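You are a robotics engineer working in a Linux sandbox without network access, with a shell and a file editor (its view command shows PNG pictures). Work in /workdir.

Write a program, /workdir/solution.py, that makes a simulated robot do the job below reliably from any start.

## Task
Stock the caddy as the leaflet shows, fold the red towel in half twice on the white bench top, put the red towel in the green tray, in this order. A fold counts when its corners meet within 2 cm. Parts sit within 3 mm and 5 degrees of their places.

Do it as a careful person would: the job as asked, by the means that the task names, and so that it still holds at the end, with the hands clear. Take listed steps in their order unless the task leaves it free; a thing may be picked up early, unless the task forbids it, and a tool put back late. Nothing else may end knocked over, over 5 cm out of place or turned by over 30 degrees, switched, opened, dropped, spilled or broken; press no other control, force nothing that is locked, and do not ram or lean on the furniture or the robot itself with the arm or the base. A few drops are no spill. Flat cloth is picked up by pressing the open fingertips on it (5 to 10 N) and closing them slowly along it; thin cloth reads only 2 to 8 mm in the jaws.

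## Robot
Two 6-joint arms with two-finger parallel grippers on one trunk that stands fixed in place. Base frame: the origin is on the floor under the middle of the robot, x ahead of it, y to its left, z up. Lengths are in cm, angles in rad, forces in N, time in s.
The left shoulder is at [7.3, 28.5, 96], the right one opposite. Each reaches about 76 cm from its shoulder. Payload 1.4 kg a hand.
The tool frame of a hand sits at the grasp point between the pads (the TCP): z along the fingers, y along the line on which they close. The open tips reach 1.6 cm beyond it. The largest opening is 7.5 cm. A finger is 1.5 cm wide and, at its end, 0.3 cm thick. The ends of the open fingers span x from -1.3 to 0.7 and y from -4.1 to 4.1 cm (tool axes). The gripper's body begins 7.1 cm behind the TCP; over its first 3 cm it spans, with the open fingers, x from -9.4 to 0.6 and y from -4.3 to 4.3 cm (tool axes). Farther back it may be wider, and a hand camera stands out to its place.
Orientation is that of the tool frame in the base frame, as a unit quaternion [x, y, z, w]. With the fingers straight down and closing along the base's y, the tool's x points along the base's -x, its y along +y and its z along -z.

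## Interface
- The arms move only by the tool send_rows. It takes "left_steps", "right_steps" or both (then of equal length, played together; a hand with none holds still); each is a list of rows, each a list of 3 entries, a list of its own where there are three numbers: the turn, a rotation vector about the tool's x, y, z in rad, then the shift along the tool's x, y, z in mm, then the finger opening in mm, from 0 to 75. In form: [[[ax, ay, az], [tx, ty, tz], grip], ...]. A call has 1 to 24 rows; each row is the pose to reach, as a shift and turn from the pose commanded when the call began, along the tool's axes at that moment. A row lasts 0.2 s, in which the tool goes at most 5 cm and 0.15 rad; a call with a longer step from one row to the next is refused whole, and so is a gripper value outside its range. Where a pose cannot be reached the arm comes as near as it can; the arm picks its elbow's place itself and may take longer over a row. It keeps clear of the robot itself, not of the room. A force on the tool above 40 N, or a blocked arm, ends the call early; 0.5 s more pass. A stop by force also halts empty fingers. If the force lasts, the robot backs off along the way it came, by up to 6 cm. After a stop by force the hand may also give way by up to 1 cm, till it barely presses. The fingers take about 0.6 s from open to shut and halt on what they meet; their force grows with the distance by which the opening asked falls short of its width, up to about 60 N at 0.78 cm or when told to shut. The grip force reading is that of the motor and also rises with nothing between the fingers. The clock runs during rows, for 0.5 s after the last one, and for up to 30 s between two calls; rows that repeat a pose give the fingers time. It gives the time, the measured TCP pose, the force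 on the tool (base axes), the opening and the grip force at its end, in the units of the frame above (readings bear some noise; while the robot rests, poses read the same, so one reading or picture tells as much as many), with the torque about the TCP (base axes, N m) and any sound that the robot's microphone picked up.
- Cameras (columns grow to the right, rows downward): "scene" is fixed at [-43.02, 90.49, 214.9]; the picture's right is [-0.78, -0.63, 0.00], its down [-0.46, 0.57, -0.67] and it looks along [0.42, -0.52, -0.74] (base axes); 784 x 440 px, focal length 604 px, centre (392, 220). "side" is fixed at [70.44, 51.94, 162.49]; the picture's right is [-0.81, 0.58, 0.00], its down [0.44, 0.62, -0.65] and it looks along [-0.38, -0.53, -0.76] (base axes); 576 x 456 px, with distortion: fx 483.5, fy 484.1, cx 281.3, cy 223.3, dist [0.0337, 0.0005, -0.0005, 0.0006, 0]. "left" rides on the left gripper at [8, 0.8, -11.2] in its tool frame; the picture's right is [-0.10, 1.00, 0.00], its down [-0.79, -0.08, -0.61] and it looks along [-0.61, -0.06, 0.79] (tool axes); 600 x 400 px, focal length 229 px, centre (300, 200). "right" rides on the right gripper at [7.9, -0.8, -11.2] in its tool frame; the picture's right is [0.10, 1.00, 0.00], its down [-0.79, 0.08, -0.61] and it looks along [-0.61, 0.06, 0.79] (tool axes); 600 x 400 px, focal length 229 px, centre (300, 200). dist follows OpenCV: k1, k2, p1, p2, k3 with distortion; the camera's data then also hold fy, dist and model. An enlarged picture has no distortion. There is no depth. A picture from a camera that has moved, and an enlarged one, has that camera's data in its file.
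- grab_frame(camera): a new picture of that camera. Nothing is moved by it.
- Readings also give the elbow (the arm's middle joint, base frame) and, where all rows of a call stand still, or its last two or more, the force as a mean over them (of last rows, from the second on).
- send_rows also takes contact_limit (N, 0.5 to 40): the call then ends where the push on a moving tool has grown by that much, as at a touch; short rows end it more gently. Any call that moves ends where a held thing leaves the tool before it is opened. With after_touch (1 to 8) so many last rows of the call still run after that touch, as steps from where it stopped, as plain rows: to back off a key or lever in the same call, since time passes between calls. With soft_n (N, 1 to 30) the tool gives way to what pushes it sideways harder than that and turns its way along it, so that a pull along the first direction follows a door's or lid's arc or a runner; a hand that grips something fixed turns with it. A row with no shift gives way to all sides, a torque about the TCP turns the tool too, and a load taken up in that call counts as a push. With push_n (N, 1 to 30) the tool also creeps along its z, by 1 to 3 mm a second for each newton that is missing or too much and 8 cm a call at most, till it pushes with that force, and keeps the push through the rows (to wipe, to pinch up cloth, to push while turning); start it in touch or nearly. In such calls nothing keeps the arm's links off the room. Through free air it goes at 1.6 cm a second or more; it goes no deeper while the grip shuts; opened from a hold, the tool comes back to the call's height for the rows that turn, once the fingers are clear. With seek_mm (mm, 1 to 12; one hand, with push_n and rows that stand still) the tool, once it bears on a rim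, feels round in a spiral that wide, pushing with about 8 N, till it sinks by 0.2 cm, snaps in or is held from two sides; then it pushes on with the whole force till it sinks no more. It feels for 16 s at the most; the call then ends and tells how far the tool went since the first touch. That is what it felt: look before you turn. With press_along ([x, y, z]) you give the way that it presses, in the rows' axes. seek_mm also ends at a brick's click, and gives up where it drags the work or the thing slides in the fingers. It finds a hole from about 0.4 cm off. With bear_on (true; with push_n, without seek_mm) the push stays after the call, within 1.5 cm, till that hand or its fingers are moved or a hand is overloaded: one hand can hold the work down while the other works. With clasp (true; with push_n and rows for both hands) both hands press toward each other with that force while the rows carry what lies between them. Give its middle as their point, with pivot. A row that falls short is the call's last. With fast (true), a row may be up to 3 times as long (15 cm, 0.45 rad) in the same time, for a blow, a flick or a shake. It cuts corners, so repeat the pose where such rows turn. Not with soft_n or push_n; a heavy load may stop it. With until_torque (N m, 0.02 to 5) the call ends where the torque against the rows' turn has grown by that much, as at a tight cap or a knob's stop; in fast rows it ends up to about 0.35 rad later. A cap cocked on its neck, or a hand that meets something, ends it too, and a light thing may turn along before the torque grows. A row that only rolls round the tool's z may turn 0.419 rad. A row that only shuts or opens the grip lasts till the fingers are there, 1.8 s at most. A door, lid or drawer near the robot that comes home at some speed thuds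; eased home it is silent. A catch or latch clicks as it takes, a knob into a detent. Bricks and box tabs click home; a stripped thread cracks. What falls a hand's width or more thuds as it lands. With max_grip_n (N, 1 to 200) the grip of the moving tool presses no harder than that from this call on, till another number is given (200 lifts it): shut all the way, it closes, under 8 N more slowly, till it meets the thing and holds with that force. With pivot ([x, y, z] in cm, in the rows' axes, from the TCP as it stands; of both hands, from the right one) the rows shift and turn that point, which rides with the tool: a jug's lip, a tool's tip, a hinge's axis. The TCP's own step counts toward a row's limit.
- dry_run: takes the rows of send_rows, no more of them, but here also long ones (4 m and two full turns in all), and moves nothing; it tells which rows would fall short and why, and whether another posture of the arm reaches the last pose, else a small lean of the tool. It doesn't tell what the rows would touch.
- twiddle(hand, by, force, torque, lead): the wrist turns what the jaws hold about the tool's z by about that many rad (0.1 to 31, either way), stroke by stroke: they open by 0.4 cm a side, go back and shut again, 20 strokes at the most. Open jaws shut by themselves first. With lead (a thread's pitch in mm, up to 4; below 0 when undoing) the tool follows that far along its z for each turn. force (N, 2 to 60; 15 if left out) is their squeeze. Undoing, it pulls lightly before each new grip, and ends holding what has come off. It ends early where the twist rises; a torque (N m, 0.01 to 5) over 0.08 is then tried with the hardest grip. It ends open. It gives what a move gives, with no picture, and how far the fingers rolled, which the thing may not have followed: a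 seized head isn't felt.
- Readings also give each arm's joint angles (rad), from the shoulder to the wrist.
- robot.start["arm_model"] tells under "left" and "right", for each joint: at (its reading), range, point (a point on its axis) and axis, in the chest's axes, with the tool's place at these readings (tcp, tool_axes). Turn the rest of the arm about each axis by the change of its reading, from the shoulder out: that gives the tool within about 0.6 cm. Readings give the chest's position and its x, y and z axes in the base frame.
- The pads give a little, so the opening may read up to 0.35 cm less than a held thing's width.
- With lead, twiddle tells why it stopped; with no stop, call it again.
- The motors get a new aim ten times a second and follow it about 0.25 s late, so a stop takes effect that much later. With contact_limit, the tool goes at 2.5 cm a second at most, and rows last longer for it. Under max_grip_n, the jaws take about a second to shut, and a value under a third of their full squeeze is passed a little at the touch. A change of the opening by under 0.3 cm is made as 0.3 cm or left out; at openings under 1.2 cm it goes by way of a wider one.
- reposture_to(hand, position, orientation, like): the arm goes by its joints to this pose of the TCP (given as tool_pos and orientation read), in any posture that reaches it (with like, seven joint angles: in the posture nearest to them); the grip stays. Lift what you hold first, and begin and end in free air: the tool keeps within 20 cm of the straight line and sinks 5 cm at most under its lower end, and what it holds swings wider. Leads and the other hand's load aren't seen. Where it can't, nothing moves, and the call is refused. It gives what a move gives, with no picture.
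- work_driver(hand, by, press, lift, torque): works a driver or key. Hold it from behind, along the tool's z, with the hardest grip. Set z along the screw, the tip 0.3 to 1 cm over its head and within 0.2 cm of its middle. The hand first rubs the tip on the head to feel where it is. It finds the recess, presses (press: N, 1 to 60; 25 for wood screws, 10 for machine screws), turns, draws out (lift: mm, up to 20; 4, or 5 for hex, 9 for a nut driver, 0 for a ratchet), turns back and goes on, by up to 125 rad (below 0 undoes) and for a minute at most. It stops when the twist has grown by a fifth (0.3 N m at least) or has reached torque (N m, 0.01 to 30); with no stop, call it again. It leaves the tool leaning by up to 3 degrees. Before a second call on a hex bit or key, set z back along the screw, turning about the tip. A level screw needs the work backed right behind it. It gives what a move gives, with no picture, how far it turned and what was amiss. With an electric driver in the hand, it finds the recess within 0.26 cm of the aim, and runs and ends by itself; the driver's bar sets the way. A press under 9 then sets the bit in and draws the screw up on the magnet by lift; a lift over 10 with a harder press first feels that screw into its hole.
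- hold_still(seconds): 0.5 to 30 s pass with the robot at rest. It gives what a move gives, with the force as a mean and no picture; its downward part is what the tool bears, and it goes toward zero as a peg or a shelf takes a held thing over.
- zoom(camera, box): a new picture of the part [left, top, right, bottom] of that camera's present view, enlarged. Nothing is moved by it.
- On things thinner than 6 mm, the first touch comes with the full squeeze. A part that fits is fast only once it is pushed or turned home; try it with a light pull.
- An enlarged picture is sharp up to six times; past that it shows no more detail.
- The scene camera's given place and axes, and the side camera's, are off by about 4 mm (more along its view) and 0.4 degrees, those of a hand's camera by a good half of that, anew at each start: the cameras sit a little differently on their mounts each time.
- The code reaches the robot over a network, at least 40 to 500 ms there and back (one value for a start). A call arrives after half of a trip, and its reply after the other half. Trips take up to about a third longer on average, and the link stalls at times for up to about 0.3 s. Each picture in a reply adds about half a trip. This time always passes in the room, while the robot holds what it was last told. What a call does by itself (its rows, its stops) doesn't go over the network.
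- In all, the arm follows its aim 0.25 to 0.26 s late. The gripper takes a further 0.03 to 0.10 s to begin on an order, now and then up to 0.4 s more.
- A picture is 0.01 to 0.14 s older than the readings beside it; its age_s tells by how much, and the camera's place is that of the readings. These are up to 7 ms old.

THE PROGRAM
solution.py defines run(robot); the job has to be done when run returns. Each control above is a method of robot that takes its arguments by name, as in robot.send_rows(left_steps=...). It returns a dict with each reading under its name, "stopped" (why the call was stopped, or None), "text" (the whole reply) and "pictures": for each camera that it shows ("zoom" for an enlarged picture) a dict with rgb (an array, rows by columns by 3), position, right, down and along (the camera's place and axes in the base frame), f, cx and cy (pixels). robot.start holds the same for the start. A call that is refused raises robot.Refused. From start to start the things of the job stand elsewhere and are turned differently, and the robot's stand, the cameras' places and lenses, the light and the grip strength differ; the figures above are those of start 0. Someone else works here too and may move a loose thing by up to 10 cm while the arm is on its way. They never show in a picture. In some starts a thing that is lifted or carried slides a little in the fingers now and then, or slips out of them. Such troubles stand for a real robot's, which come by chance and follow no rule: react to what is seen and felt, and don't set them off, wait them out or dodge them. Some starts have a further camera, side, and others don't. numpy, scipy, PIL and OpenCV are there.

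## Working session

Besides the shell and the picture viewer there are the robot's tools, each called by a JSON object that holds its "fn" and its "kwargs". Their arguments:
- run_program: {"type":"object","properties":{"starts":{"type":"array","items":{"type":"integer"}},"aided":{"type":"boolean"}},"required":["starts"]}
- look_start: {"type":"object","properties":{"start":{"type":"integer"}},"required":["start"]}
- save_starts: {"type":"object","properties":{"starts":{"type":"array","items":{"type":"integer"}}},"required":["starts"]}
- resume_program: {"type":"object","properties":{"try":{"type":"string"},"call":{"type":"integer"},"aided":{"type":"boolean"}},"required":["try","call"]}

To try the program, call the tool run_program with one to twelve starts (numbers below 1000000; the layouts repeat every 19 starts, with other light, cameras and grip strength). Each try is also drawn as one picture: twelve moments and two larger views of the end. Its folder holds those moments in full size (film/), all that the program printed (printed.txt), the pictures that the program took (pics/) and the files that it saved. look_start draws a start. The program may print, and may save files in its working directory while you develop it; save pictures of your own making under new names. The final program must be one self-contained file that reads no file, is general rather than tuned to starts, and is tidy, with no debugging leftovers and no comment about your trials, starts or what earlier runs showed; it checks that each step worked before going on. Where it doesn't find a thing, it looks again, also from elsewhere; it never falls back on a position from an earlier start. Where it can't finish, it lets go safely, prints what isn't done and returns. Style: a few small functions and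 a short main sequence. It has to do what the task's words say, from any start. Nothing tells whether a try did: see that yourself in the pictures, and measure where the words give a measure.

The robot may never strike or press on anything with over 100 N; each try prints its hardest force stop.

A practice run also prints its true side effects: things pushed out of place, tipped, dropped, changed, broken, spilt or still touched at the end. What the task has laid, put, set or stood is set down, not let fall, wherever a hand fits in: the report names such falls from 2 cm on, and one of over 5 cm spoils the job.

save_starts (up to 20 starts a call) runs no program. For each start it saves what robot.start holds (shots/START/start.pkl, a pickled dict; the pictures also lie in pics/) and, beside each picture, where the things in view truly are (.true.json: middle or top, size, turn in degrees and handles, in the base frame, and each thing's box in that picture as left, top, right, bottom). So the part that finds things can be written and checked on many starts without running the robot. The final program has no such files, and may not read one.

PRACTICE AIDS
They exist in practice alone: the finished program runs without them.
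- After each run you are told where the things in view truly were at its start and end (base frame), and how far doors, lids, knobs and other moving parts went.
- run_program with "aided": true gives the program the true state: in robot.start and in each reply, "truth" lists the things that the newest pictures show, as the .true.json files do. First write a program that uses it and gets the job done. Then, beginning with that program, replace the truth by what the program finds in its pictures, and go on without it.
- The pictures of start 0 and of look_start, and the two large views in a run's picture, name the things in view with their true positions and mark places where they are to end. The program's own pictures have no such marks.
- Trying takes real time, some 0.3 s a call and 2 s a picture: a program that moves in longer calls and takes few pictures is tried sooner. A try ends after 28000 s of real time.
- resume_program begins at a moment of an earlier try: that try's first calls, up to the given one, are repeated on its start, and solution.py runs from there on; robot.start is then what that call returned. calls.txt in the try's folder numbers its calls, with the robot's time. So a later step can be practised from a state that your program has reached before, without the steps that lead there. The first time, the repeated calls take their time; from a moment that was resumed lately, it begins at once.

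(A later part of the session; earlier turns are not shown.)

{"fn": "run_program", "kwargs": {"starts": [113,97,96,100,105,104,108,111,112,102,95,110], "aided": true}}

```text
start 113: the program ran to its end; ended at 578 s after 440 calls; force stops 0; side effects: none; picture: runs/016_start113/film.png
truly, at the start (base frame, cm): signal horn middle [35.5, -13.9, 80.2], turned 36.0 degrees; sun lotion bottle middle [28.3, -29.0, 80.0], turned -43.0 degrees; sting spray can middle [19.9, -27.6, 79.4], turned 101.0 degrees; lesson wax block middle [21.9, -47.6, 76.7], turned -13.0 degrees; lesson wax block middle [39.0, -49.3, 76.7], turned -134.0 degrees; face zinc stick middle [25.2, -20.4, 77.5], turned 116.0 degrees; face zinc stick middle [23.0, -56.3, 77.5], turned -60.0 degrees; face zinc stick middle [28.0, -41.5, 77.5], turned 35.0 degrees; face zinc stick middle [21.7, -15.3, 77.5], turned 23.0 degrees; red towel middle [34.1, 9.0, 75.9], its own corners [[22.1, 9.0, 74.3], [36.6, 13.9, 74.3], [48.4, 10.4, 76.9], [27.1, -5.4, 74.3]], 34% lying open; white bench top top [51.6, 7.0, 74.0], turned -90.0 degrees; green tray top [34.6, 43.0, 74.4], turned -90.0 degrees; lesson caddy middle [43.1, -30.5, 75.5], turned -90.0 degrees
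truly, at the end (base frame, cm): signal horn middle [49.2, -23.6, 81.0], turned 68.0 degrees; sun lotion bottle middle [49.1, -30.5, 80.8], turned -53.0 degrees; sting spray can middle [49.1, -37.4, 80.2], turned 52.0 degrees; lesson wax block middle [42.8, -25.4, 77.5], turned -90.0 degrees; lesson wax block middle [43.0, -35.5, 77.5], turned 91.0 degrees; face zinc stick middle [37.2, -22.4, 78.3], turned 106.0 degrees; face zinc stick middle [37.2, -27.7, 78.3], turned 80.0 degrees; face zinc stick middle [37.2, -33.1, 78.3], turned 134.0 degrees; face zinc stick middle [37.1, -38.5, 78.3], turned -27.0 degrees; red towel middle [33.5, 43.8, 75.7], its own corners [[23.4, 50.0, 75.2], [24.2, 48.6, 74.7], [23.7, 49.3, 78.3], [22.8, 49.6, 75.9]], 26% lying open; white bench top top [51.6, 7.0, 74.0], turned -90.0 degrees; green tray top [34.6, 43.0, 74.4], turned -90.0 degrees; green tray middle [34.6, 43.0, 76.0], turned -90.0 degrees; lesson caddy middle [43.1, -30.5, 75.5], turned -90.0 degrees

start 97: the program ran to its end; ended at 769 s after 497 calls; force stops 0; side effects: none; picture: runs/016_start97/film.png
truly, at the start (base frame, cm): signal horn middle [48.0, -41.0, 80.2], turned -2.0 degrees; sun lotion bottle middle [49.1, -34.8, 80.0], turned -102.0 degrees; sting spray can middle [47.1, -13.6, 79.4], turned 85.0 degrees; lesson wax block middle [39.2, -48.1, 76.7], turned -73.0 degrees; lesson wax block middle [39.2, -31.9, 76.7], turned -6.0 degrees; face zinc stick middle [62.1, -49.0, 77.5], turned -98.0 degrees; face zinc stick middle [55.6, -39.8, 77.5], turned -78.0 degrees; face zinc stick middle [45.9, -5.2, 77.5], turned 143.0 degrees; face zinc stick middle [49.4, -23.3, 77.5], turned 12.0 degrees; red towel middle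 [55.2, 14.5, 75.9], its own corners [[46.8, 23.9, 74.3], [59.9, 18.4, 74.3], [68.4, 6.9, 76.8], [41.1, 3.7, 74.3]], 37% lying open; white bench top top [71.6, 12.0, 74.0], turned -90.0 degrees; green tray top [54.6, 48.0, 74.4], turned -90.0 degrees; lesson caddy middle [63.1, -25.5, 75.5], turned -90.0 degrees
truly, at the end (base frame, cm): signal horn middle [68.9, -18.4, 81.0], turned -12.0 degrees; sun lotion bottle middle [69.0, -25.4, 80.8], turned -52.0 degrees; sting spray can middle [69.1, -32.5, 80.2], turned 64.0 degrees; lesson wax block middle [62.8, -20.4, 77.5], turned 90.0 degrees; lesson wax block middle [62.9, -30.4, 77.5], turned 90.0 degrees; face zinc stick middle [57.0, -17.4, 78.3], turned -18.0 degrees; face zinc stick middle [56.9, -22.8, 78.3], turned 32.0 degrees; face zinc stick middle [57.1, -28.3, 78.3], turned 163.0 degrees; face zinc stick middle [57.1, -33.7, 78.3], turned 2.0 degrees; red towel middle [54.7, 49.3, 75.7], its own corners [[45.2, 56.4, 74.7], [44.9, 55.2, 75.3], [43.5, 55.2, 75.3], [44.4, 55.3, 76.4]], 26% lying open; white bench top top [71.6, 12.0, 74.0], turned -90.0 degrees; green tray top [54.6, 48.0, 74.4], turned -90.0 degrees; green tray middle [54.6, 48.0, 76.0], turned -90.0 degrees

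start 96: the program ran to its end; ended at 526 s after 394 calls; force stops 0; side effects: none; picture: runs/016_start96/film.png
truly, at the start (base frame, cm): signal horn middle [31.9, -45.5, 80.2], turned -39.0 degrees; sun lotion bottle middle [21.0, -13.1, 80.0], turned 42.0 degrees; sting spray can middle [34.0, -18.1, 79.4], turned -81.0 degrees; lesson wax block middle [27.1, -26.3, 76.7], turned 146.0 degrees; lesson wax block middle [41.7, -40.7, 76.7], turned 179.0 degrees; face zinc stick middle [33.5, -11.1, 77.5], turned -97.0 degrees; face zinc stick middle [28.3, -39.0, 77.5], turned -172.0 degrees; face zinc stick middle [27.7, -13.0, 77.5], turned -64.0 degrees; face zinc stick middle [35.7, -31.1, 77.5], turned -92.0 degrees; red towel middle [42.1, 13.9, 75.9], its own corners [[30.0, 15.1, 74.3], [43.8, 19.6, 74.3], [55.7, 18.1, 77.5], [38.6, -2.9, 74.3]], 35% lying open; white bench top top [56.6, 12.0, 74.0], turned -90.0 degrees; green tray top [39.6, 48.0, 74.4], turned -90.0 degrees; lesson caddy middle [48.1, -25.5, 75.5], turned -90.0 degrees
truly, at the end (base frame, cm): signal horn middle [54.2, -18.4, 81.0], turned 51.0 degrees; sun lotion bottle middle [54.2, -25.4, 80.8], turned 32.0 degrees; sting spray can middle [54.2, -32.4, 80.2], turned -99.0 degrees; lesson wax block middle [47.8, -20.6, 77.5], turned -90.0 degrees; lesson wax block middle [47.9, -30.5, 77.5], turned 90.0 degrees; face zinc stick middle [42.2, -17.3, 78.3], turned -86.0 degrees; face zinc stick middle [42.2, -22.7, 78.3], turned -62.0 degrees; face zinc stick middle [42.1, -28.1, 78.3], turned -73.0 degrees; face zinc stick middle [42.2, -33.5, 78.3], turned -102.0 degrees; red towel middle [39.2, 49.2, 75.6], its own corners [[28.2, 55.0, 74.7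], [27.7, 55.3, 75.3], [28.3, 54.0, 75.8], [29.7, 54.6, 76.9]], 27% lying open; white bench top top [56.6, 12.0, 74.0], turned -90.0 degrees; green tray top [39.6, 48.0, 74.4], turned -90.0 degrees; green tray middle [39.6, 48.0, 76.0], turned -90.0 degrees; lesson caddy middle [48.1, -25.5, 75.5], turned -90.0 degrees

start 100: the program ran to its end; ended at 568 s after 396 calls; force stops 1, the hardest at 40 N; side effects: none; picture: runs/016_start100/film.png
truly, at the start (base frame, cm): signal horn middle [38.7, -37.9, 80.2], turned -164.0 degrees; sun lotion bottle middle [38.5, -25.9, 80.0], turned 5.0 degrees; sting spray can middle [44.7, -14.1, 79.4], turned 69.0 degrees; lesson wax block middle [30.8, -43.3, 76.7], turned 36.0 degrees; lesson wax block middle [35.2, -52.4, 76.7], turned 139.0 degrees; face zinc stick middle [49.6, -49.6, 77.5], turned -108.0 degrees; face zinc stick middle [33.3, -15.6, 77.5], turned -74.0 degrees; face zinc stick middle [27.7, -24.2, 77.5], turned 27.0 degrees; face zinc stick middle [32.7, -25.5, 77.5], turned 79.0 degrees; red towel middle [43.8, 1.0, 75.9], its own corners [[32.8, 6.3, 74.3], [47.3, 5.9, 74.3], [58.4, -0.4, 76.7], [34.2, -13.5, 74.3]], 35% lying open; white bench top top [61.6, 7.0, 74.0], turned -90.0 degrees; green tray top [44.6, 43.0, 74.4], turned -90.0 degrees; lesson caddy middle [53.1, -30.5, 75.5], turned -90.0 degrees
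truly, at the end (base frame, cm): signal horn middle [59.2, -23.6, 81.0], turned -94.0 degrees; sun lotion bottle middle [59.2, -30.4, 80.8], turned -7.0 degrees; sting spray can middle [59.1, -37.5, 80.2], turned 36.0 degrees; lesson wax block middle [52.9, -25.6, 77.5], turned -90.0 degrees; lesson wax block middle [52.9, -35.6, 77.5], turned 90.0 degrees; face zinc stick middle [47.2, -22.3, 78.3], turned -37.0 degrees; face zinc stick middle [47.2, -27.7, 78.3], turned -53.0 degrees; face zinc stick middle [47.2, -33.1, 78.3], turned 27.0 degrees; face zinc stick middle [47.2, -38.7, 78.3], turned 59.0 degrees; red towel middle [44.4, 43.6, 75.6], its own corners [[34.4, 48.8, 74.7], [33.5, 49.3, 75.2], [32.9, 49.5, 75.8], [34.5, 49.2, 76.6]], 27% lying open; white bench top top [61.6, 7.0, 74.0], turned -90.0 degrees; green tray top [44.6, 43.0, 74.4], turned -90.0 degrees; green tray middle [44.6, 43.0, 76.0], turned -90.0 degrees; lesson caddy middle [53.1, -30.5, 75.5], turned -90.0 degrees

start 105: the program ran to its end; ended at 795 s after 482 calls; force stops 0; side effects: none; picture: runs/016_start105/film.png
truly, at the start (base frame, cm): signal horn middle [28.8, -60.0, 80.2], turned 28.0 degrees; sun lotion bottle middle [52.1, -59.4, 80.0], turned -19.0 degrees; sting spray can middle [50.1, -20.1, 79.4], turned 22.0 degrees; lesson wax block middle [38.3, -58.1, 76.7], turned 125.0 degrees; lesson wax block middle [40.2, -19.9, 76.7], turned -178.0 degrees; face zinc stick middle [39.7, -37.2, 77.5], turned -103.0 degrees; face zinc stick middle [30.4, -12.8, 77.5], turned 3.0 degrees; face zinc stick middle [37.6, -25.9, 77.5], turned 154.0 degrees; face zinc stick middle [29.7, -37.1, 77.5], turned -138.0 degrees; red towel middle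 [44.1, 6.2, 75.9], its own corners [[32.1, 8.4, 74.3], [46.2, 11.6, 74.3], [58.4, 8.9, 76.7], [38.8, -9.6, 74.3]], 34% lying open; white bench top top [61.6, 2.0, 74.0], turned -90.0 degrees; green tray top [44.6, 38.0, 74.4], turned -90.0 degrees; lesson caddy middle [53.1, -35.5, 75.5], turned -90.0 degrees
truly, at the end (base frame, cm): signal horn middle [59.0, -28.5, 81.0], turned 39.0 degrees; sun lotion bottle middle [59.2, -35.4, 80.8], turned -18.0 degrees; sting spray can middle [59.1, -42.4, 80.2], turned 2.0 degrees; lesson wax block middle [52.9, -30.4, 77.5], turned -90.0 degrees; lesson wax block middle [52.9, -40.6, 77.5], turned 90.0 degrees; face zinc stick middle [47.2, -27.3, 78.3], turned -43.0 degrees; face zinc stick middle [47.2, -32.7, 78.3], turned 23.0 degrees; face zinc stick middle [47.2, -38.2, 78.3], turned 74.0 degrees; face zinc stick middle [47.2, -43.6, 78.3], turned -128.0 degrees; red towel middle [44.8, 38.9, 75.7], its own corners [[33.5, 44.8, 75.0], [34.1, 43.3, 74.7], [34.4, 43.2, 76.5], [32.9, 42.6, 75.6]], 27% lying open; white bench top top [61.6, 2.0, 74.0], turned -90.0 degrees; green tray top [44.6, 38.0, 74.4], turned -90.0 degrees; green tray middle [44.6, 38.0, 76.0], turned -90.0 degrees; lesson caddy middle [53.1, -35.5, 75.5], turned -90.0 degrees

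start 104: the program ran to its end; ended at 596 s after 430 calls; force stops 1, the hardest at 40 N; side effects: none; picture: runs/016_start104/film.png
truly, at the start (base frame, cm): signal horn middle [38.7, -54.1, 80.2], turned -73.0 degrees; sun lotion bottle middle [44.3, -31.6, 80.0], turned -82.0 degrees; sting spray can middle [50.0, -12.8, 79.4], turned 165.0 degrees; lesson wax block middle [41.9, -38.0, 76.7], turned 168.0 degrees; lesson wax block middle [31.9, -51.6, 76.7], turned 93.0 degrees; face zinc stick middle [36.2, -12.0, 77.5], turned -86.0 degrees; face zinc stick middle [34.7, -39.4, 77.5], turned 97.0 degrees; face zinc stick middle [35.2, -21.0, 77.5], turned -105.0 degrees; face zinc stick middle [44.3, -44.9, 77.5], turned 17.0 degrees; red towel middle [56.5, 1.9, 75.9], its own corners [[45.3, 7.5, 74.3], [59.9, 6.4, 74.3], [71.1, -0.8, 76.7], [46.1, -11.1, 74.9]], 34% lying open; white bench top top [66.6, 7.0, 74.0], turned -90.0 degrees; green tray top [49.6, 43.0, 74.4], turned -90.0 degrees
truly, at the end (base frame, cm): signal horn middle [64.2, -23.5, 81.0], turned -70.0 degrees; sun lotion bottle middle [64.2, -30.4, 80.8], turned -82.0 degrees; sting spray can middle [64.2, -37.4, 80.2], turned 136.0 degrees; lesson wax block middle [57.9, -25.6, 77.5], turned -90.0 degrees; lesson wax block middle [57.9, -35.4, 77.5], turned 90.0 degrees; face zinc stick middle [52.2, -22.4, 78.3], turned -66.0 degrees; face zinc stick middle [52.0, -27.7, 78.3], turned 167.0 degrees; face zinc stick middle [52.2, -33.1, 78.3], turned -75.0 degrees; face zinc stick middle [52.2, -38.5, 78.3], turned 27.0 degrees; red towel middle [49.2, 43.3, 75.6], its own corners [[39.7, 49.9, 74.7], [39.5, 50.5, 75.3], [38.1, 50.0, 76.0],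 [39.6, 49.9, 76.6]], 26% lying open; white bench top top [66.6, 7.0, 74.0], turned -90.0 degrees; green tray top [49.6, 43.0, 74.4], turned -90.0 degrees; green tray middle [49.6, 43.0, 76.0], turned -90.0 degrees; lesson caddy middle [58.1, -30.5, 75.5], turned -90.0 degrees

start 108: the program ran to its end; ended at 707 s after 482 calls; force stops 1, the hardest at 40 N; side effects: none; picture: runs/016_start108/film.png
truly, at the start (base frame, cm): signal horn middle [28.4, -21.9, 80.2], turned 80.0 degrees; sun lotion bottle middle [40.6, -50.0, 80.0], turned 112.0 degrees; sting spray can middle [23.3, -49.1, 79.4], turned 105.0 degrees; lesson wax block middle [32.1, -54.2, 76.7], turned -138.0 degrees; lesson wax block middle [33.5, -30.5, 76.7], turned -112.0 degrees; face zinc stick middle [34.5, -19.9, 77.5], turned -171.0 degrees; face zinc stick middle [34.4, -43.9, 77.5], turned -170.0 degrees; face zinc stick middle [49.9, -11.2, 77.5], turned 149.0 degrees; face zinc stick middle [33.0, -13.4, 77.5], turned -106.0 degrees; red towel middle [43.4, 8.2, 75.9], its own corners [[35.5, 17.6, 74.3], [48.5, 12.0, 74.4], [56.2, 0.2, 77.5], [28.7, -2.1, 74.3]], 37% lying open; white bench top top [56.6, 7.0, 74.0], turned -90.0 degrees; green tray top [39.6, 43.0, 74.4], turned -90.0 degrees; lesson caddy middle [48.1, -30.5, 75.5], turned -90.0 degrees
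truly, at the end (base frame, cm): signal horn middle [54.2, -23.5, 81.0], turned 90.0 degrees; sun lotion bottle middle [54.1, -30.6, 80.8], turned 124.0 degrees; sting spray can middle [54.2, -37.4, 80.2], turned 175.0 degrees; lesson wax block middle [33.4, -56.6, 75.1], turned -140.0 degrees; lesson wax block middle [47.8, -35.6, 77.5], turned 90.0 degrees; face zinc stick middle [34.5, -19.9, 77.5], turned -171.0 degrees; face zinc stick middle [34.4, -43.9, 77.5], turned -170.0 degrees; face zinc stick middle [31.2, -18.3, 75.3], turned 118.0 degrees; red towel middle [38.9, 5.6, 74.5], its own corners [[24.5, 25.9, 75.1], [53.7, 25.9, 74.3], [51.5, -15.8, 74.3], [23.3, -14.0, 74.3]], 96% lying open; white bench top top [56.6, 7.0, 74.0], turned -90.0 degrees; green tray top [39.6, 43.0, 74.4], turned -90.0 degrees; lesson caddy middle [48.1, -30.5, 75.5], turned -90.0 degrees; green tray middle [39.6, 43.0, 76.0], turned -90.0 degrees; leaflet middle [75.2, -34.3, 87.3], turned -96.0 degrees

start 111: the program ran to its end; ended at 574 s after 402 calls; force stops 0; side effects: none; picture: runs/016_start111/film.png
truly, at the start (base frame, cm): signal horn middle [51.3, -45.5, 80.2], turned 0.0 degrees; sun lotion bottle middle [32.7, -38.0, 80.0], turned -171.0 degrees; sting spray can middle [26.2, -16.4, 79.4], turned 91.0 degrees; lesson wax block middle [27.7, -54.2, 76.7], turned 116.0 degrees; lesson wax block middle [43.6, -16.1, 76.7], turned -176.0 degrees; face zinc stick middle [27.1, -33.9, 77.5], turned -180.0 degrees; face zinc stick middle [35.8, -52.7, 77.5], turned -111.0 degrees; face zinc stick middle [41.2, -47.2, 77.5], turned -166.0 degrees; face zinc stick middle [33.7, -16.4, 77.5], turned 13.0 degrees; red towel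 middle [36.2, 9.1, 75.9], its own corners [[24.1, 11.3, 74.3], [38.2, 14.6, 74.3], [50.6, 11.7, 76.8], [30.8, -6.9, 74.3]], 35% lying open; white bench top top [56.6, 7.0, 74.0], turned -90.0 degrees; green tray top [39.6, 43.0, 74.4], turned -90.0 degrees; lesson caddy middle [48.1, -30.5, 75.5], turned -90.0 degrees
truly, at the end (base frame, cm): signal horn middle [54.2, -23.4, 81.0], turned 79.0 degrees; sun lotion bottle middle [54.0, -30.4, 80.8], turned -151.0 degrees; sting spray can middle [54.1, -37.6, 80.2], turned 31.0 degrees; lesson wax block middle [47.9, -25.5, 77.5], turned -90.0 degrees; lesson wax block middle [47.8, -35.4, 77.5], turned 90.0 degrees; face zinc stick middle [42.1, -22.3, 78.3], turned -80.0 degrees; face zinc stick middle [42.2, -27.8, 78.3], turned -21.0 degrees; face zinc stick middle [42.2, -33.1, 78.3], turned -86.0 degrees; face zinc stick middle [42.2, -38.5, 78.3], turned -27.0 degrees; red towel middle [38.3, 1.1, 75.2], its own corners [[44.8, 10.8, 74.3], [42.8, 11.1, 74.5], [44.3, 10.6, 76.4], [41.4, 12.8, 76.0]], 27% lying open; white bench top top [56.6, 7.0, 74.0], turned -90.0 degrees; green tray top [39.6, 43.0, 74.4], turned -90.0 degrees; lesson caddy middle [48.1, -30.5, 75.5], turned -90.0 degrees; green tray middle [39.6, 43.0, 76.0], turned -90.0 degrees

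start 112: the program ran to its end; ended at 555 s after 399 calls; force stops 0; side effects: none; picture: runs/016_start112/film.png
truly, at the start (base frame, cm): signal horn middle [35.2, -17.7, 80.2], turned -174.0 degrees; sun lotion bottle middle [38.5, -33.1, 80.0], turned 54.0 degrees; sting spray can middle [29.7, -41.1, 79.4], turned 66.0 degrees; lesson wax block middle [31.2, -61.4, 76.7], turned -56.0 degrees; lesson wax block middle [38.1, -50.7, 76.7], turned -170.0 degrees; face zinc stick middle [31.3, -31.1, 77.5], turned 13.0 degrees; face zinc stick middle [38.9, -59.4, 77.5], turned -51.0 degrees; face zinc stick middle [41.7, -17.2, 77.5], turned -68.0 degrees; face zinc stick middle [29.2, -18.4, 77.5], turned 169.0 degrees; red towel middle [43.0, -0.4, 76.0], its own corners [[32.6, 4.9, 74.3], [47.3, 4.3, 74.3], [57.7, -2.6, 75.5], [33.1, -12.4, 74.3]], 34% lying open; white bench top top [61.6, 2.0, 74.0], turned -90.0 degrees; green tray top [44.6, 38.0, 74.4], turned -90.0 degrees; lesson caddy middle [53.1, -35.5, 75.5], turned -90.0 degrees
truly, at the end (base frame, cm): signal horn middle [59.2, -28.4, 81.0], turned -134.0 degrees; sun lotion bottle middle [59.2, -35.4, 80.8], turned 54.0 degrees; sting spray can middle [59.2, -42.5, 80.2], turned 96.0 degrees; lesson wax block middle [52.9, -30.5, 77.5], turned -91.0 degrees; lesson wax block middle [52.9, -40.6, 77.5], turned 90.0 degrees; face zinc stick middle [47.2, -27.5, 78.3], turned 63.0 degrees; face zinc stick middle [47.2, -32.8, 78.3], turned 29.0 degrees; face zinc stick middle [47.2, -38.2, 78.3], turned -158.0 degrees; face zinc stick middle [47.2, -43.5, 78.3], turned 109.0 degrees; red towel middle [44.7, 38.5, 75.6], its own corners [[33.2, 45.0, 74.7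], [33.0, 42.8, 75.3], [33.9, 42.2, 76.3], [34.8, 44.8, 76.3]], 27% lying open; white bench top top [61.6, 2.0, 74.0], turned -90.0 degrees; green tray top [44.6, 38.0, 74.4], turned -90.0 degrees; green tray middle [44.6, 38.0, 76.0], turned -90.0 degrees; lesson caddy middle [53.1, -35.5, 75.5], turned -90.0 degrees

start 102: the program ran to its end; ended at 672 s after 424 calls; force stops 0; side effects: none; picture: runs/016_start102/film.png
truly, at the start (base frame, cm): signal horn middle [27.5, -32.1, 80.2], turned -82.0 degrees; sun lotion bottle middle [25.0, -56.0, 80.0], turned 168.0 degrees; sting spray can middle [32.9, -12.7, 79.4], turned 54.0 degrees; lesson wax block middle [43.5, -47.1, 76.7], turned 180.0 degrees; lesson wax block middle [29.0, -45.0, 76.7], turned -90.0 degrees; face zinc stick middle [38.2, -56.7, 77.5], turned -64.0 degrees; face zinc stick middle [42.7, -10.5, 77.5], turned 8.0 degrees; face zinc stick middle [32.9, -36.7, 77.5], turned -6.0 degrees; face zinc stick middle [34.0, -31.5, 77.5], turned -72.0 degrees; red towel middle [37.6, 8.1, 75.9], its own corners [[25.4, 10.2, 74.3], [39.5, 13.5, 74.3], [51.8, 11.1, 76.9], [32.7, -7.9, 74.3]], 35% lying open; white bench top top [56.6, 7.0, 74.0], turned -90.0 degrees; green tray top [39.6, 43.0, 74.4], turned -90.0 degrees; lesson caddy middle [48.1, -30.5, 75.5], turned -90.0 degrees
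truly, at the end (base frame, cm): signal horn middle [54.2, -23.4, 81.0], turned -61.0 degrees; sun lotion bottle middle [54.2, -30.6, 80.8], turned -103.0 degrees; sting spray can middle [54.2, -37.5, 80.2], turned 14.0 degrees; lesson wax block middle [48.0, -25.6, 77.5], turned -90.0 degrees; lesson wax block middle [48.0, -35.6, 77.5], turned -90.0 degrees; face zinc stick middle [42.2, -22.3, 78.3], turned 87.0 degrees; face zinc stick middle [42.2, -27.7, 78.3], turned 28.0 degrees; face zinc stick middle [42.1, -33.2, 78.3], turned 55.0 degrees; face zinc stick middle [42.2, -38.7, 78.3], turned -122.0 degrees; red towel middle [39.3, 44.6, 75.6], its own corners [[28.2, 51.0, 74.7], [28.3, 51.2, 75.5], [28.3, 47.9, 76.7], [30.8, 50.8, 76.8]], 27% lying open; white bench top top [56.6, 7.0, 74.0], turned -90.0 degrees; green tray top [39.6, 43.0, 74.4], turned -90.0 degrees; green tray middle [39.6, 43.0, 76.0], turned -90.0 degrees; lesson caddy middle [48.1, -30.5, 75.5], turned -90.0 degrees

start 95: the program ran to its end; ended at 691 s after 456 calls; force stops 2, the hardest at 40 N; side effects: none; picture: runs/016_start95/film.png
truly, at the start (base frame, cm): signal horn middle [30.0, -32.8, 80.2], turned 179.0 degrees; sun lotion bottle middle [25.6, -50.3, 80.0], turned -160.0 degrees; sting spray can middle [26.9, -41.4, 79.4], turned -7.0 degrees; lesson wax block middle [27.7, -61.5, 76.7], turned -65.0 degrees; lesson wax block middle [34.0, -41.8, 76.7], turned 98.0 degrees; face zinc stick middle [46.4, -61.5, 77.5], turned 45.0 degrees; face zinc stick middle [42.3, -55.6, 77.5], turned -101.0 degrees; face zinc stick middle [32.7, -23.3, 77.5], turned 30.0 degrees; face zinc stick middle [28.1, -11.9, 77.5], turned -30.0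 degrees; red towel middle [45.8, -2.7, 75.9], its own corners [[34.5, 2.8, 74.3], [49.3, 1.8, 74.3], [60.0, -5.6, 77.5], [35.0, -15.9, 74.3]], 35% lying open; white bench top top [56.6, -3.0, 74.0], turned -90.0 degrees; green tray top [39.6, 33.0, 74.4], turned -90.0 degrees; lesson caddy middle [48.1, -40.5, 75.5], turned -90.0 degrees
truly, at the end (base frame, cm): signal horn middle [54.2, -33.4, 81.0], turned -111.0 degrees; sun lotion bottle middle [54.1, -40.4, 80.8], turned -129.0 degrees; sting spray can middle [54.1, -47.6, 80.2], turned 43.0 degrees; lesson wax block middle [47.9, -35.6, 77.5], turned -89.0 degrees; lesson wax block middle [48.0, -45.5, 77.5], turned 91.0 degrees; face zinc stick middle [42.2, -32.3, 78.3], turned 145.0 degrees; face zinc stick middle [42.2, -37.9, 78.3], turned -141.0 degrees; face zinc stick middle [42.2, -43.3, 78.3], turned -49.0 degrees; face zinc stick middle [42.2, -48.6, 78.3], turned -100.0 degrees; red towel middle [31.1, -1.8, 75.1], its own corners [[33.6, 9.5, 74.8], [37.1, 14.2, 74.3], [22.8, -23.2, 76.5], [48.7, -13.9, 74.3]], 47% lying open; white bench top top [56.6, -3.0, 74.0], turned -90.0 degrees; green tray top [39.6, 33.0, 74.4], turned -90.0 degrees; green tray middle [39.6, 33.0, 76.0], turned -90.0 degrees; lesson caddy middle [48.1, -40.5, 75.5], turned -90.0 degrees

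start 110: the program ran to its end; ended at 962 s after 522 calls; force stops 2, the hardest at 40 N; side effects: none; picture: runs/016_start110/film.png
truly, at the start (base frame, cm): signal horn middle [57.0, -63.2, 80.2], turned -17.0 degrees; sun lotion bottle middle [35.2, -32.7, 80.0], turned -14.0 degrees; sting spray can middle [35.6, -14.5, 79.4], turned 152.0 degrees; lesson wax block middle [36.3, -60.8, 76.7], turned 34.0 degrees; lesson wax block middle [36.0, -50.8, 76.7], turned 144.0 degrees; face zinc stick middle [39.8, -26.4, 77.5], turned 78.0 degrees; face zinc stick middle [45.7, -47.6, 77.5], turned -92.0 degrees; face zinc stick middle [54.3, -21.0, 77.5], turned 85.0 degrees; face zinc stick middle [38.8, -39.4, 77.5], turned 140.0 degrees; red towel middle [53.0, 1.1, 75.9], its own corners [[43.6, 9.2, 74.3], [57.8, 4.8, 74.5], [66.7, -5.2, 76.5], [40.0, -9.5, 74.3]], 36% lying open; white bench top top [66.6, -3.0, 74.0], turned -90.0 degrees; green tray top [49.6, 33.0, 74.4], turned -90.0 degrees; lesson caddy middle [58.1, -40.5, 75.5], turned -90.0 degrees
truly, at the end (base frame, cm): signal horn middle [64.2, -33.4, 81.0], turned -26.0 degrees; sun lotion bottle middle [64.2, -40.4, 80.8], turned -23.0 degrees; sting spray can middle [64.2, -47.5, 80.2], turned 102.0 degrees; lesson wax block middle [58.0, -35.4, 77.5], turned 90.0 degrees; lesson wax block middle [58.0, -45.5, 77.5], turned -90.0 degrees; face zinc stick middle [52.0, -32.3, 78.3], turned 118.0 degrees; face zinc stick middle [52.0, -37.7, 78.3], turned -22.0 degrees; face zinc stick middle [52.2, -43.1, 78.3], turned 6.0 degrees; face zinc stick middle [52.2, -48.5, 78.3], turned 140.0 degrees; red towel middle [41.9, -6.0, 74.7], its own corners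 [[59.7, 9.2, 75.0], [32.8, 17.6, 74.5], [41.4, -21.4, 74.8], [45.2, -29.9, 74.8]], 73% lying open; white bench top top [66.6, -3.0, 74.0], turned -90.0 degrees; green tray top [49.6, 33.0, 74.4], turned -90.0 degrees; green tray middle [49.6, 33.0, 76.0], turned -90.0 degrees; lesson caddy middle [58.1, -40.5, 75.5], turned -90.0 degrees
```

```bash
cd /workdir; for s in 113 97 96 100 105 104 108 111 112 102 95 110; do echo "== $s $(grep -h layout runs/016_start$s/log.txt | cut -d']' -f2 | tr -d "'" | cut -c1-110)"; grep -E "FAIL|STOP|BLOCK|F1|F2|END|Error|SEE area 1[0-9]{3}" runs/016_start$s/log.txt | grep -v "left the tool" | sed -e 's/{.*}//' -e 's/SEE area \([0-9]*\).*flat/SEE \1 flat/' -e 's/ far .*//' | cut -d']' -f2- | cut -c1-130; done
```

```text
== 113  layout 18 {tilt: 22, crease: 14.5, near: 25.5, lean: 2, open: 5.8, slack: 1.5} [ 0.06 -0.12
 FAIL spread the held thing has slipped out
 SEE 1166 flat True [28.6, 29.4]
 F1 14.5 [-0.5 -0.1 -0.8] [-0.5 -0.3 -0.4]
 F2 1.8  (0.6 0.2 0.9) (0.1 -0.0 0.3) (-0.6 -0.9 2.6) (-0.1 0.8 2.0) dT [-0.7  -0.15]
 END 1.7 True (-0.1 0.6 1.2) (0.7 -0.8 0.7) (0.2 -0.1 4.3) (-0.7 0.2 1.9) K [-11.13   6.34]
== 97  layout 2 {tilt: 22, crease: 14.5, near: 25.5, lean: 6, open: 5.8, slack: 0, tuck: 2.0} [-0.14  0.65
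 FAIL spread the towel's corner is not where it was
 FAIL spread the towel's corner is not where it was
 SEE 1177 flat True [28.3, 29.4]
 F1 14.5 [-1.3  0.1  0.8] [0.6 0.6 0.4]
 F2 2.3  (1.1 -0.7 0.4) (-0.1 -0.6 1.0) (-0.3 1.1 1.8) (-0.7 0.2 2.2) dT [-1.   1.3]
 END 2.1 True (0.7 0.9 0.7) (0.4 -0.3 1.3) (-1.0 -0.3 1.3) (-0.1 -0.2 2.4) K [-10.03   7.57]
== 96  layout 1 {tilt: 32, crease: 14.5, near: 25.5, lean: 6, open: 5.8, slack: 1.5} [-1.83  0.1 
 SEE 1178 flat True [28.2, 29.2]
 F1 14.5 [0.9 0.1 0.8] [ 1.  -0.1  0.2]
 F2 3.4  (0.1 0.8 0.3) (0.9 0.9 1.1) (0.0 0.3 2.0) (-1.1 -1.9 3.0) dT [-1.05 -1.6 ]
 F2b 3.1 by 1.6 (-0.0 0.7 0.3) (0.9 0.8 1.2) (-0.0 0.3 2.0) (-0.8 -1.8 2.7)
 END 2.1 True (-0.3 0.3 0.7) (-0.8 0.6 1.3) (-0.2 -0.7 1.8) (1.2 -0.1 2.9) K [-11.24   6.65]
== 100  layout 5 {tilt: 32, crease: 14.5, near: 25.5, lean: 0, open: 5.8, slack: 2.2} [-0.77  0.09
 STOP stopped in row 3 (left hand): the force on the tool passed its limit at 40 N (the readings are from after the 
 SEE 1182 flat True [28.9, 29.1]
 F1 14.5 [ 0.5 -0.2  1. ] [ 1.2 -0.2 -0.1]
 F2 1.9  (-0.3 0.3 0.3) (0.3 0.1 1.2) (0.5 0.6 2.1) (-0.6 -1.0 2.4) dT [-0.05 -0.4 ]
 F2b 1.9 by 1.1 (-0.3 0.3 0.3) (0.3 0.2 1.2) (0.4 0.6 2.1) (-0.5 -1.1 2.3)
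 END 1.7 True (0.6 -0.4 0.7) (-0.3 0.1 1.2) (-0.9 0.3 1.8) (0.7 -0.0 2.6) K [-10.73   6.23]
== 105  layout 10 {tilt: 22, crease: 14.5, near: 25.5, lean: 6, open: 5.8, slack: 0, tuck: 3.0} [-0.05 -0.38
 FAIL spread the held thing has slipped out
 SEE 1184 flat True [28.8, 29.0]
 F1 14.5 [-1.4 -0.1 -0.1] [-0.9 -0.  -0.4]
 F2 2.4  (1.4 0.1 0.4) (0.0 -0.0 0.3) (-0.9 -0.7 2.2) (-0.6 0.7 2.0) dT [-1.45 -0.05]
 END 2.3 True (-0.2 1.3 1.0) (0.4 -0.2 0.7) (0.7 -0.3 2.5) (-0.8 -0.9 1.6) K [-10.92   5.44]
== 104  layout 9 {tilt: 22, crease: 14.5, near: 25.5, lean: 6, open: 4.6, slack: 0} [ 0.35 -0.18
 STOP stopped in row 3 (left hand): the force on the tool passed its limit at 40 N (the readings are from after the 
 SEE 1177 flat True [28.4, 29.1]
 F1 14.5 [ 0.6 -0.3  1.1] [ 1.1 -0.   0.1]
 F2 2.0  (0.1 0.1 0.3) (0.7 -0.1 1.1) (0.0 0.8 2.2) (-0.9 -0.9 2.5) dT [-0.85 -0.1 ]
 F2b 1.9 by 1.3 (0.1 0.2 0.3) (0.7 -0.0 1.1) (-0.0 0.8 2.2) (-0.7 -1.0 2.5)
 END 1.6 True (0.5 -0.2 0.7) (0.3 0.4 1.3) (-1.1 -0.1 2.0) (0.4 -0.2 2.6) K [-10.34   7.1 ]
== 108  layout 13 {tilt: 32, crease: 14.0, near: 25.5, lean: 2, open: 5.8, slack: 1.5} [-0.96  0.18
 FAILED the teal thing is not in its pocket
 STOP stopped in row 5 (left hand): the force on the tool passed its limit at 40 N (the readings are from after the 
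 SEE 1145 flat False [28.4, 32.3]
 FAIL spread the fingers hold no cloth
 SEE 1155 flat False [29.0, 31.1]
 SEE 1154 flat False [28.4, 31.7]
 SEE 1174 flat False [28.8, 31.8]
 FAIL spread the fingers hold no cloth
 SEE 1180 flat False [28.8, 27.8]
 SEE 1163 flat False [28.3, 28.0]
 FAIL spread the fingers hold no cloth
== 111  layout 16 {tilt: 32, crease: 14.0, near: 25.5, lean: 6, open: 5.8, slack: 0, tuck: 2.0} [0.58 0.26
 SEE 1169 flat False [26.7, 29.4]
 SEE 1189 flat True [28.7, 29.5]
 F1 14.0 [-0.7  0.5 -0.1] [ 2.   0.7 -0.8]
 F2 4.3  (1.4 -0.5 0.8) (0.7 0.1 0.7) (0.2 -1.1 2.3) (-2.4 1.5 2.4) dT [-2.15  0.41]
 FAIL lay_in_tray the fingers do not hold all layers
== 112  layout 17 {tilt: 22, crease: 14.0, near: 25.5, lean: 6, open: 5.8, slack: 1.5} [-0.51 -0.15
 SEE 1166 flat True [29.2, 28.8]
 F1 14.0 [-2.1 -0.4  0.9] [-2.2 -0.3  0.5]
 F2 2.9  (1.3 1.2 0.4) (-0.8 0.8 1.2) (-1.1 -0.4 2.4) (0.6 -1.6 2.2) dT [-0.5 -2. ]
 END 2.9 True (-0.5 1.3 0.7) (-0.7 -0.9 1.3) (0.2 -1.5 2.3) (1.1 1.1 2.3) K [-10.91   5.68]
== 102  layout 7 {tilt: 22, crease: 14.0, near: 25.5, lean: 0, open: 5.8, slack: 2.2} [ 0.01 -0.09
 SEE 1188 flat True [28.9, 29.0]
 F1 14.0 [ 0.5 -1.2  1. ] [-1.9 -1.   0.3]
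 FAIL fold_strip the fingers do not hold all layers
 F2 3.6  (0.8 1.4 0.3) (1.3 0.2 1.3) (-1.9 0.4 2.4) (-0.2 -2.1 2.6) dT [-2.09 -1.66]
 F2b 3.6 by 2.0 (0.7 1.5 0.3) (1.2 0.3 1.3) (-2.0 0.3 2.4) (0.0 -2.0 2.7)
 END 3.8 True (-0.7 0.8 0.7) (-0.6 1.0 1.5) (-0.6 -2.3 2.7) (1.9 0.6 2.8) K [-10.83   7.14]
== 95  layout 0 {tilt: 32, crease: 14.0, near: 25.5, lean: 6, open: 5.8, slack: 0, tuck: 3.0} [ 0.76 -0.07
 STOP stopped in row 6 (left hand): the force on the tool passed its limit at 40 N (the readings are from after the 
 FAIL spread the held thing has slipped out
 SEE 1180 flat True [28.3, 29.0]
 F1 14.0 [-0.4 -0.1 -0.5] [-0.3 -0.3 -1. ]
 STOP stopped in row 3 (right hand): the force on the tool passed its limit at 40 N (the readings are from after the
 FAIL fold_strip the strip does not lie straight
== 110  layout 15 {tilt: 32, crease: 14.0, near: 25.5, lean: 6, open: 4.6, slack: 0} [0.59 0.37
 FAIL spread the held thing has slipped out
 FAIL spread the fingers hold no cloth
 FAIL spread the fingers hold no cloth
 STOP stopped in row 3 (left hand): the force on the tool passed its limit at 40 N (the readings are from after the 
 STOP stopped in row 2 (left hand): the force on the tool passed its limit at 40 N (the readings are from after the 
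```

```bash
cd /workdir; wc -l src/*; cat src/i_cloth.py
```

```text
  161 src/a_geometry.py
  214 src/b_vision.py
  187 src/c_rig.py
  180 src/d_items.py
  123 src/e_survey.py
   60 src/f_plan.py
  259 src/g_stock.py
  127 src/h_patch.py
  126 src/i_cloth.py
  200 src/j_towel.py
 1637 total


# ---------------------------------------------------------------- handling cloth

def jaws(hand, xy, lift, yaw, tilt, lean=0.0, most=60):
    """The tool pose with the fingertips over a place, tilted as nearly so as reach and the robot's body allow; None if there is none."""
    tip = np.array([*xy[:2], BENCH + lift])
    for angle in sorted(range(-16, most + 1, 2), key=lambda angle: abs(angle - tilt)):
        T = tool((0, 0, 0), yaw, angle, lean)
        T = shifted(T, tip + UP * 0.6 * abs(np.sin(np.radians(angle))) - apply(T, (0, 0, 1.6)))
        if reachable(hand, T) and min(gap(apply(T, hand_points(hand, 4)), *box).min() for box in (PLATE, POST[hand])) > 2.5:
            return T
    return None


def fingertips(hand, xy, lift, yaw, tilt=4, lean=0.0):
    """The same, with the yaw giving way toward the arm's own direction where it must."""
    toward = (bearing(hand, xy) - yaw + 180) % 360 - 180
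    for share in np.arange(0, 1.01, 0.1):
        T = jaws(hand, xy, lift, yaw + share * toward, tilt, lean * (1 - share), 70 if abs(toward) * (1 - share) < 35 else 40)
        if T is not None:
            return T
    for turn in (20, -20, 40, -40, 60, -60):
        T = jaws(hand, xy, lift, yaw + turn, tilt)
        if T is not None:
            return T
    raise Failed(f"{np.round(xy)} is out of the {hand} hand's reach")


def tips(rig, hand):
    return apply(rig.at(hand), (0, 0, 1.6))


def at_spots(spots, lift):
    """The tool poses over each hand's spot, which is a place, a yaw and a tilt."""
    return {hand: fingertips(hand, xy, lift, yaw, tilt) for hand, (xy, yaw, tilt) in spots.items()}


def carry(rig, stages, speed):
    """Take the hands through their poses stage by stage."""
    stopped = rig.move({hand: [stage[hand] for stage in stages] for hand in stages[0]}, speed)
    if stopped:
        raise Failed(stopped)


def hover(rig, spots, opening):
    """Bring each hand's open fingers over its spot; an idle hand gets out of the way."""
    rig.opening.update(dict.fromkeys(spots, opening))
    travel(rig, {**{hand: parked(hand) for hand in SIDE if not rig.holds(hand)}, **at_spots(spots, 19)})
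    carry(rig, [at_spots(spots, 6)], 15)


def press(rig, poses, depth):
    """Come down on the bench at these poses; the arms are soft, so aiming below it presses lightly."""
    for up in (2.0, -depth):
        rig.move({hand: [shifted(T, UP * up)] for hand, T in poses.items()}, 7)


def gather(rig, poses, depth, drift=(0, 0, 0)):
    """Close the pressing fingertips slowly, the hands drifting so far for each cm of closing."""
    for _ in range(4):
        start = max(map(rig.width, poses))
        openings = [*np.arange(start - 0.5, 0.9, -0.5), 0]
        path = [pose(np.multiply(drift, start - max(width, 0.8))) for width in [start] + openings]
        if not rig.send({hand: [way @ rig.read(hand) for way in path] for hand in poses}, openings, max_grip_n=200):
            break
        rig.move({hand: [shifted(raised(rig.at(hand), T[2, 3]), -UP * depth)] for hand, T in poses.items()}, 7)
    rig.grip(poses, [0])


def pinch(rig, spots, depth=1.8):
    """Pinch up the cloth at each hand's spot and lift it a little."""
    press(rig, at_spots(spots, 0), depth)
    gather(rig, at_spots(spots, 0), depth)
    rig.shift(spots, [UP * (depth + 2.5)], 7)
    if not all(map(rig.holds, spots)):
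        raise Failed("the fingers hold no cloth")


def let_go(rig, hands, opening=3.0, back=(0, 0)):
    rig.grip(hands, list(np.linspace(0, opening, 4)[1:]))
    rig.shift(hands, [(*back, 4)], 6)
    rise(rig, hands)


def holding(hand, xy, lift, yaw, lean=0.0, spare=0.0):
    """A tool pose for carrying cloth, with the fingertips over a place and some reach to spare."""
    out = np.r_[spare * ray(bearing(hand, xy)), 0]
    tip, T = np.array([*xy[:2], BENCH + lift]) + out, tool((0, 0, 0), yaw, 4, lean)
    try:
        return shifted(within_reach(hand, shifted(T, tip - apply(T, (0, 0, 1.6))), pivot=tip), -out)
    except Failed:
        return fingertips(hand, xy, lift, yaw, 4, lean)


def astride(hand, edge, inward, lean, opening, depth, lift):
    """The tool pose that leans toward an edge of cloth, with its lower fingertip that deep under the edge."""
    across = np.r_[inward * np.cos(np.radians(lean)), np.sin(np.radians(lean))]
    middle = np.r_[edge + inward * depth, lift] + across * (opening / 2 + 0.3)
    return fingertips(hand, middle[:2], middle[2], heading(inward) + 90 * SIDE[hand], 4, -SIDE[hand] * lean)


def drag(rig, hand, way, distance):
    """Slide the pressing fingertips by small steps until they have come so far."""
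    start = tips(rig, hand)
    for _ in range(12):
        if (tips(rig, hand) - start)[:2] @ way < distance - 0.15:
            rig.send({hand: [rig.read(hand), shifted(rig.read(hand), [*(0.4 * way), 0])]})


def nip(rig, hand, edge, inward, lean, opening, slack=0.0):
    """Pin the cloth with one finger, push its top layer in by the slack, and sweep the edges up with the other finger."""
    poses = {hand: astride(hand, edge, inward, lean, opening, -1 - slack, 0)}
    press(rig, poses, 1.6)
    drag(rig, hand, inward, slack)
    gather(rig, poses, 1.6, np.r_[inward * np.cos(np.radians(lean)), -0.6 * np.sin(np.radians(lean))] / 2)


def unhand(rig, hand, outward):
    """Let go of an edge that has been laid down, leaving the finger on the cloth's side where it is."""
    T = rig.read(hand)
    across = T[:3, 1] * np.sign(T[:2, 1] @ outward)
    way = np.r_[across[:2], abs(across[2])] / 2
    rig.send({hand: [shifted(T, way * w) for w in (0, 0.3, 1.2, 2.2, 2.2)]}, [1.3, 2.2, 3.2, 3.2])
    rig.shift([hand], [(*(outward * far), up) for far, up in ((2, 0.8), (4, 1.2), (5, 5))], 6)
    rise(rig, [hand])
```

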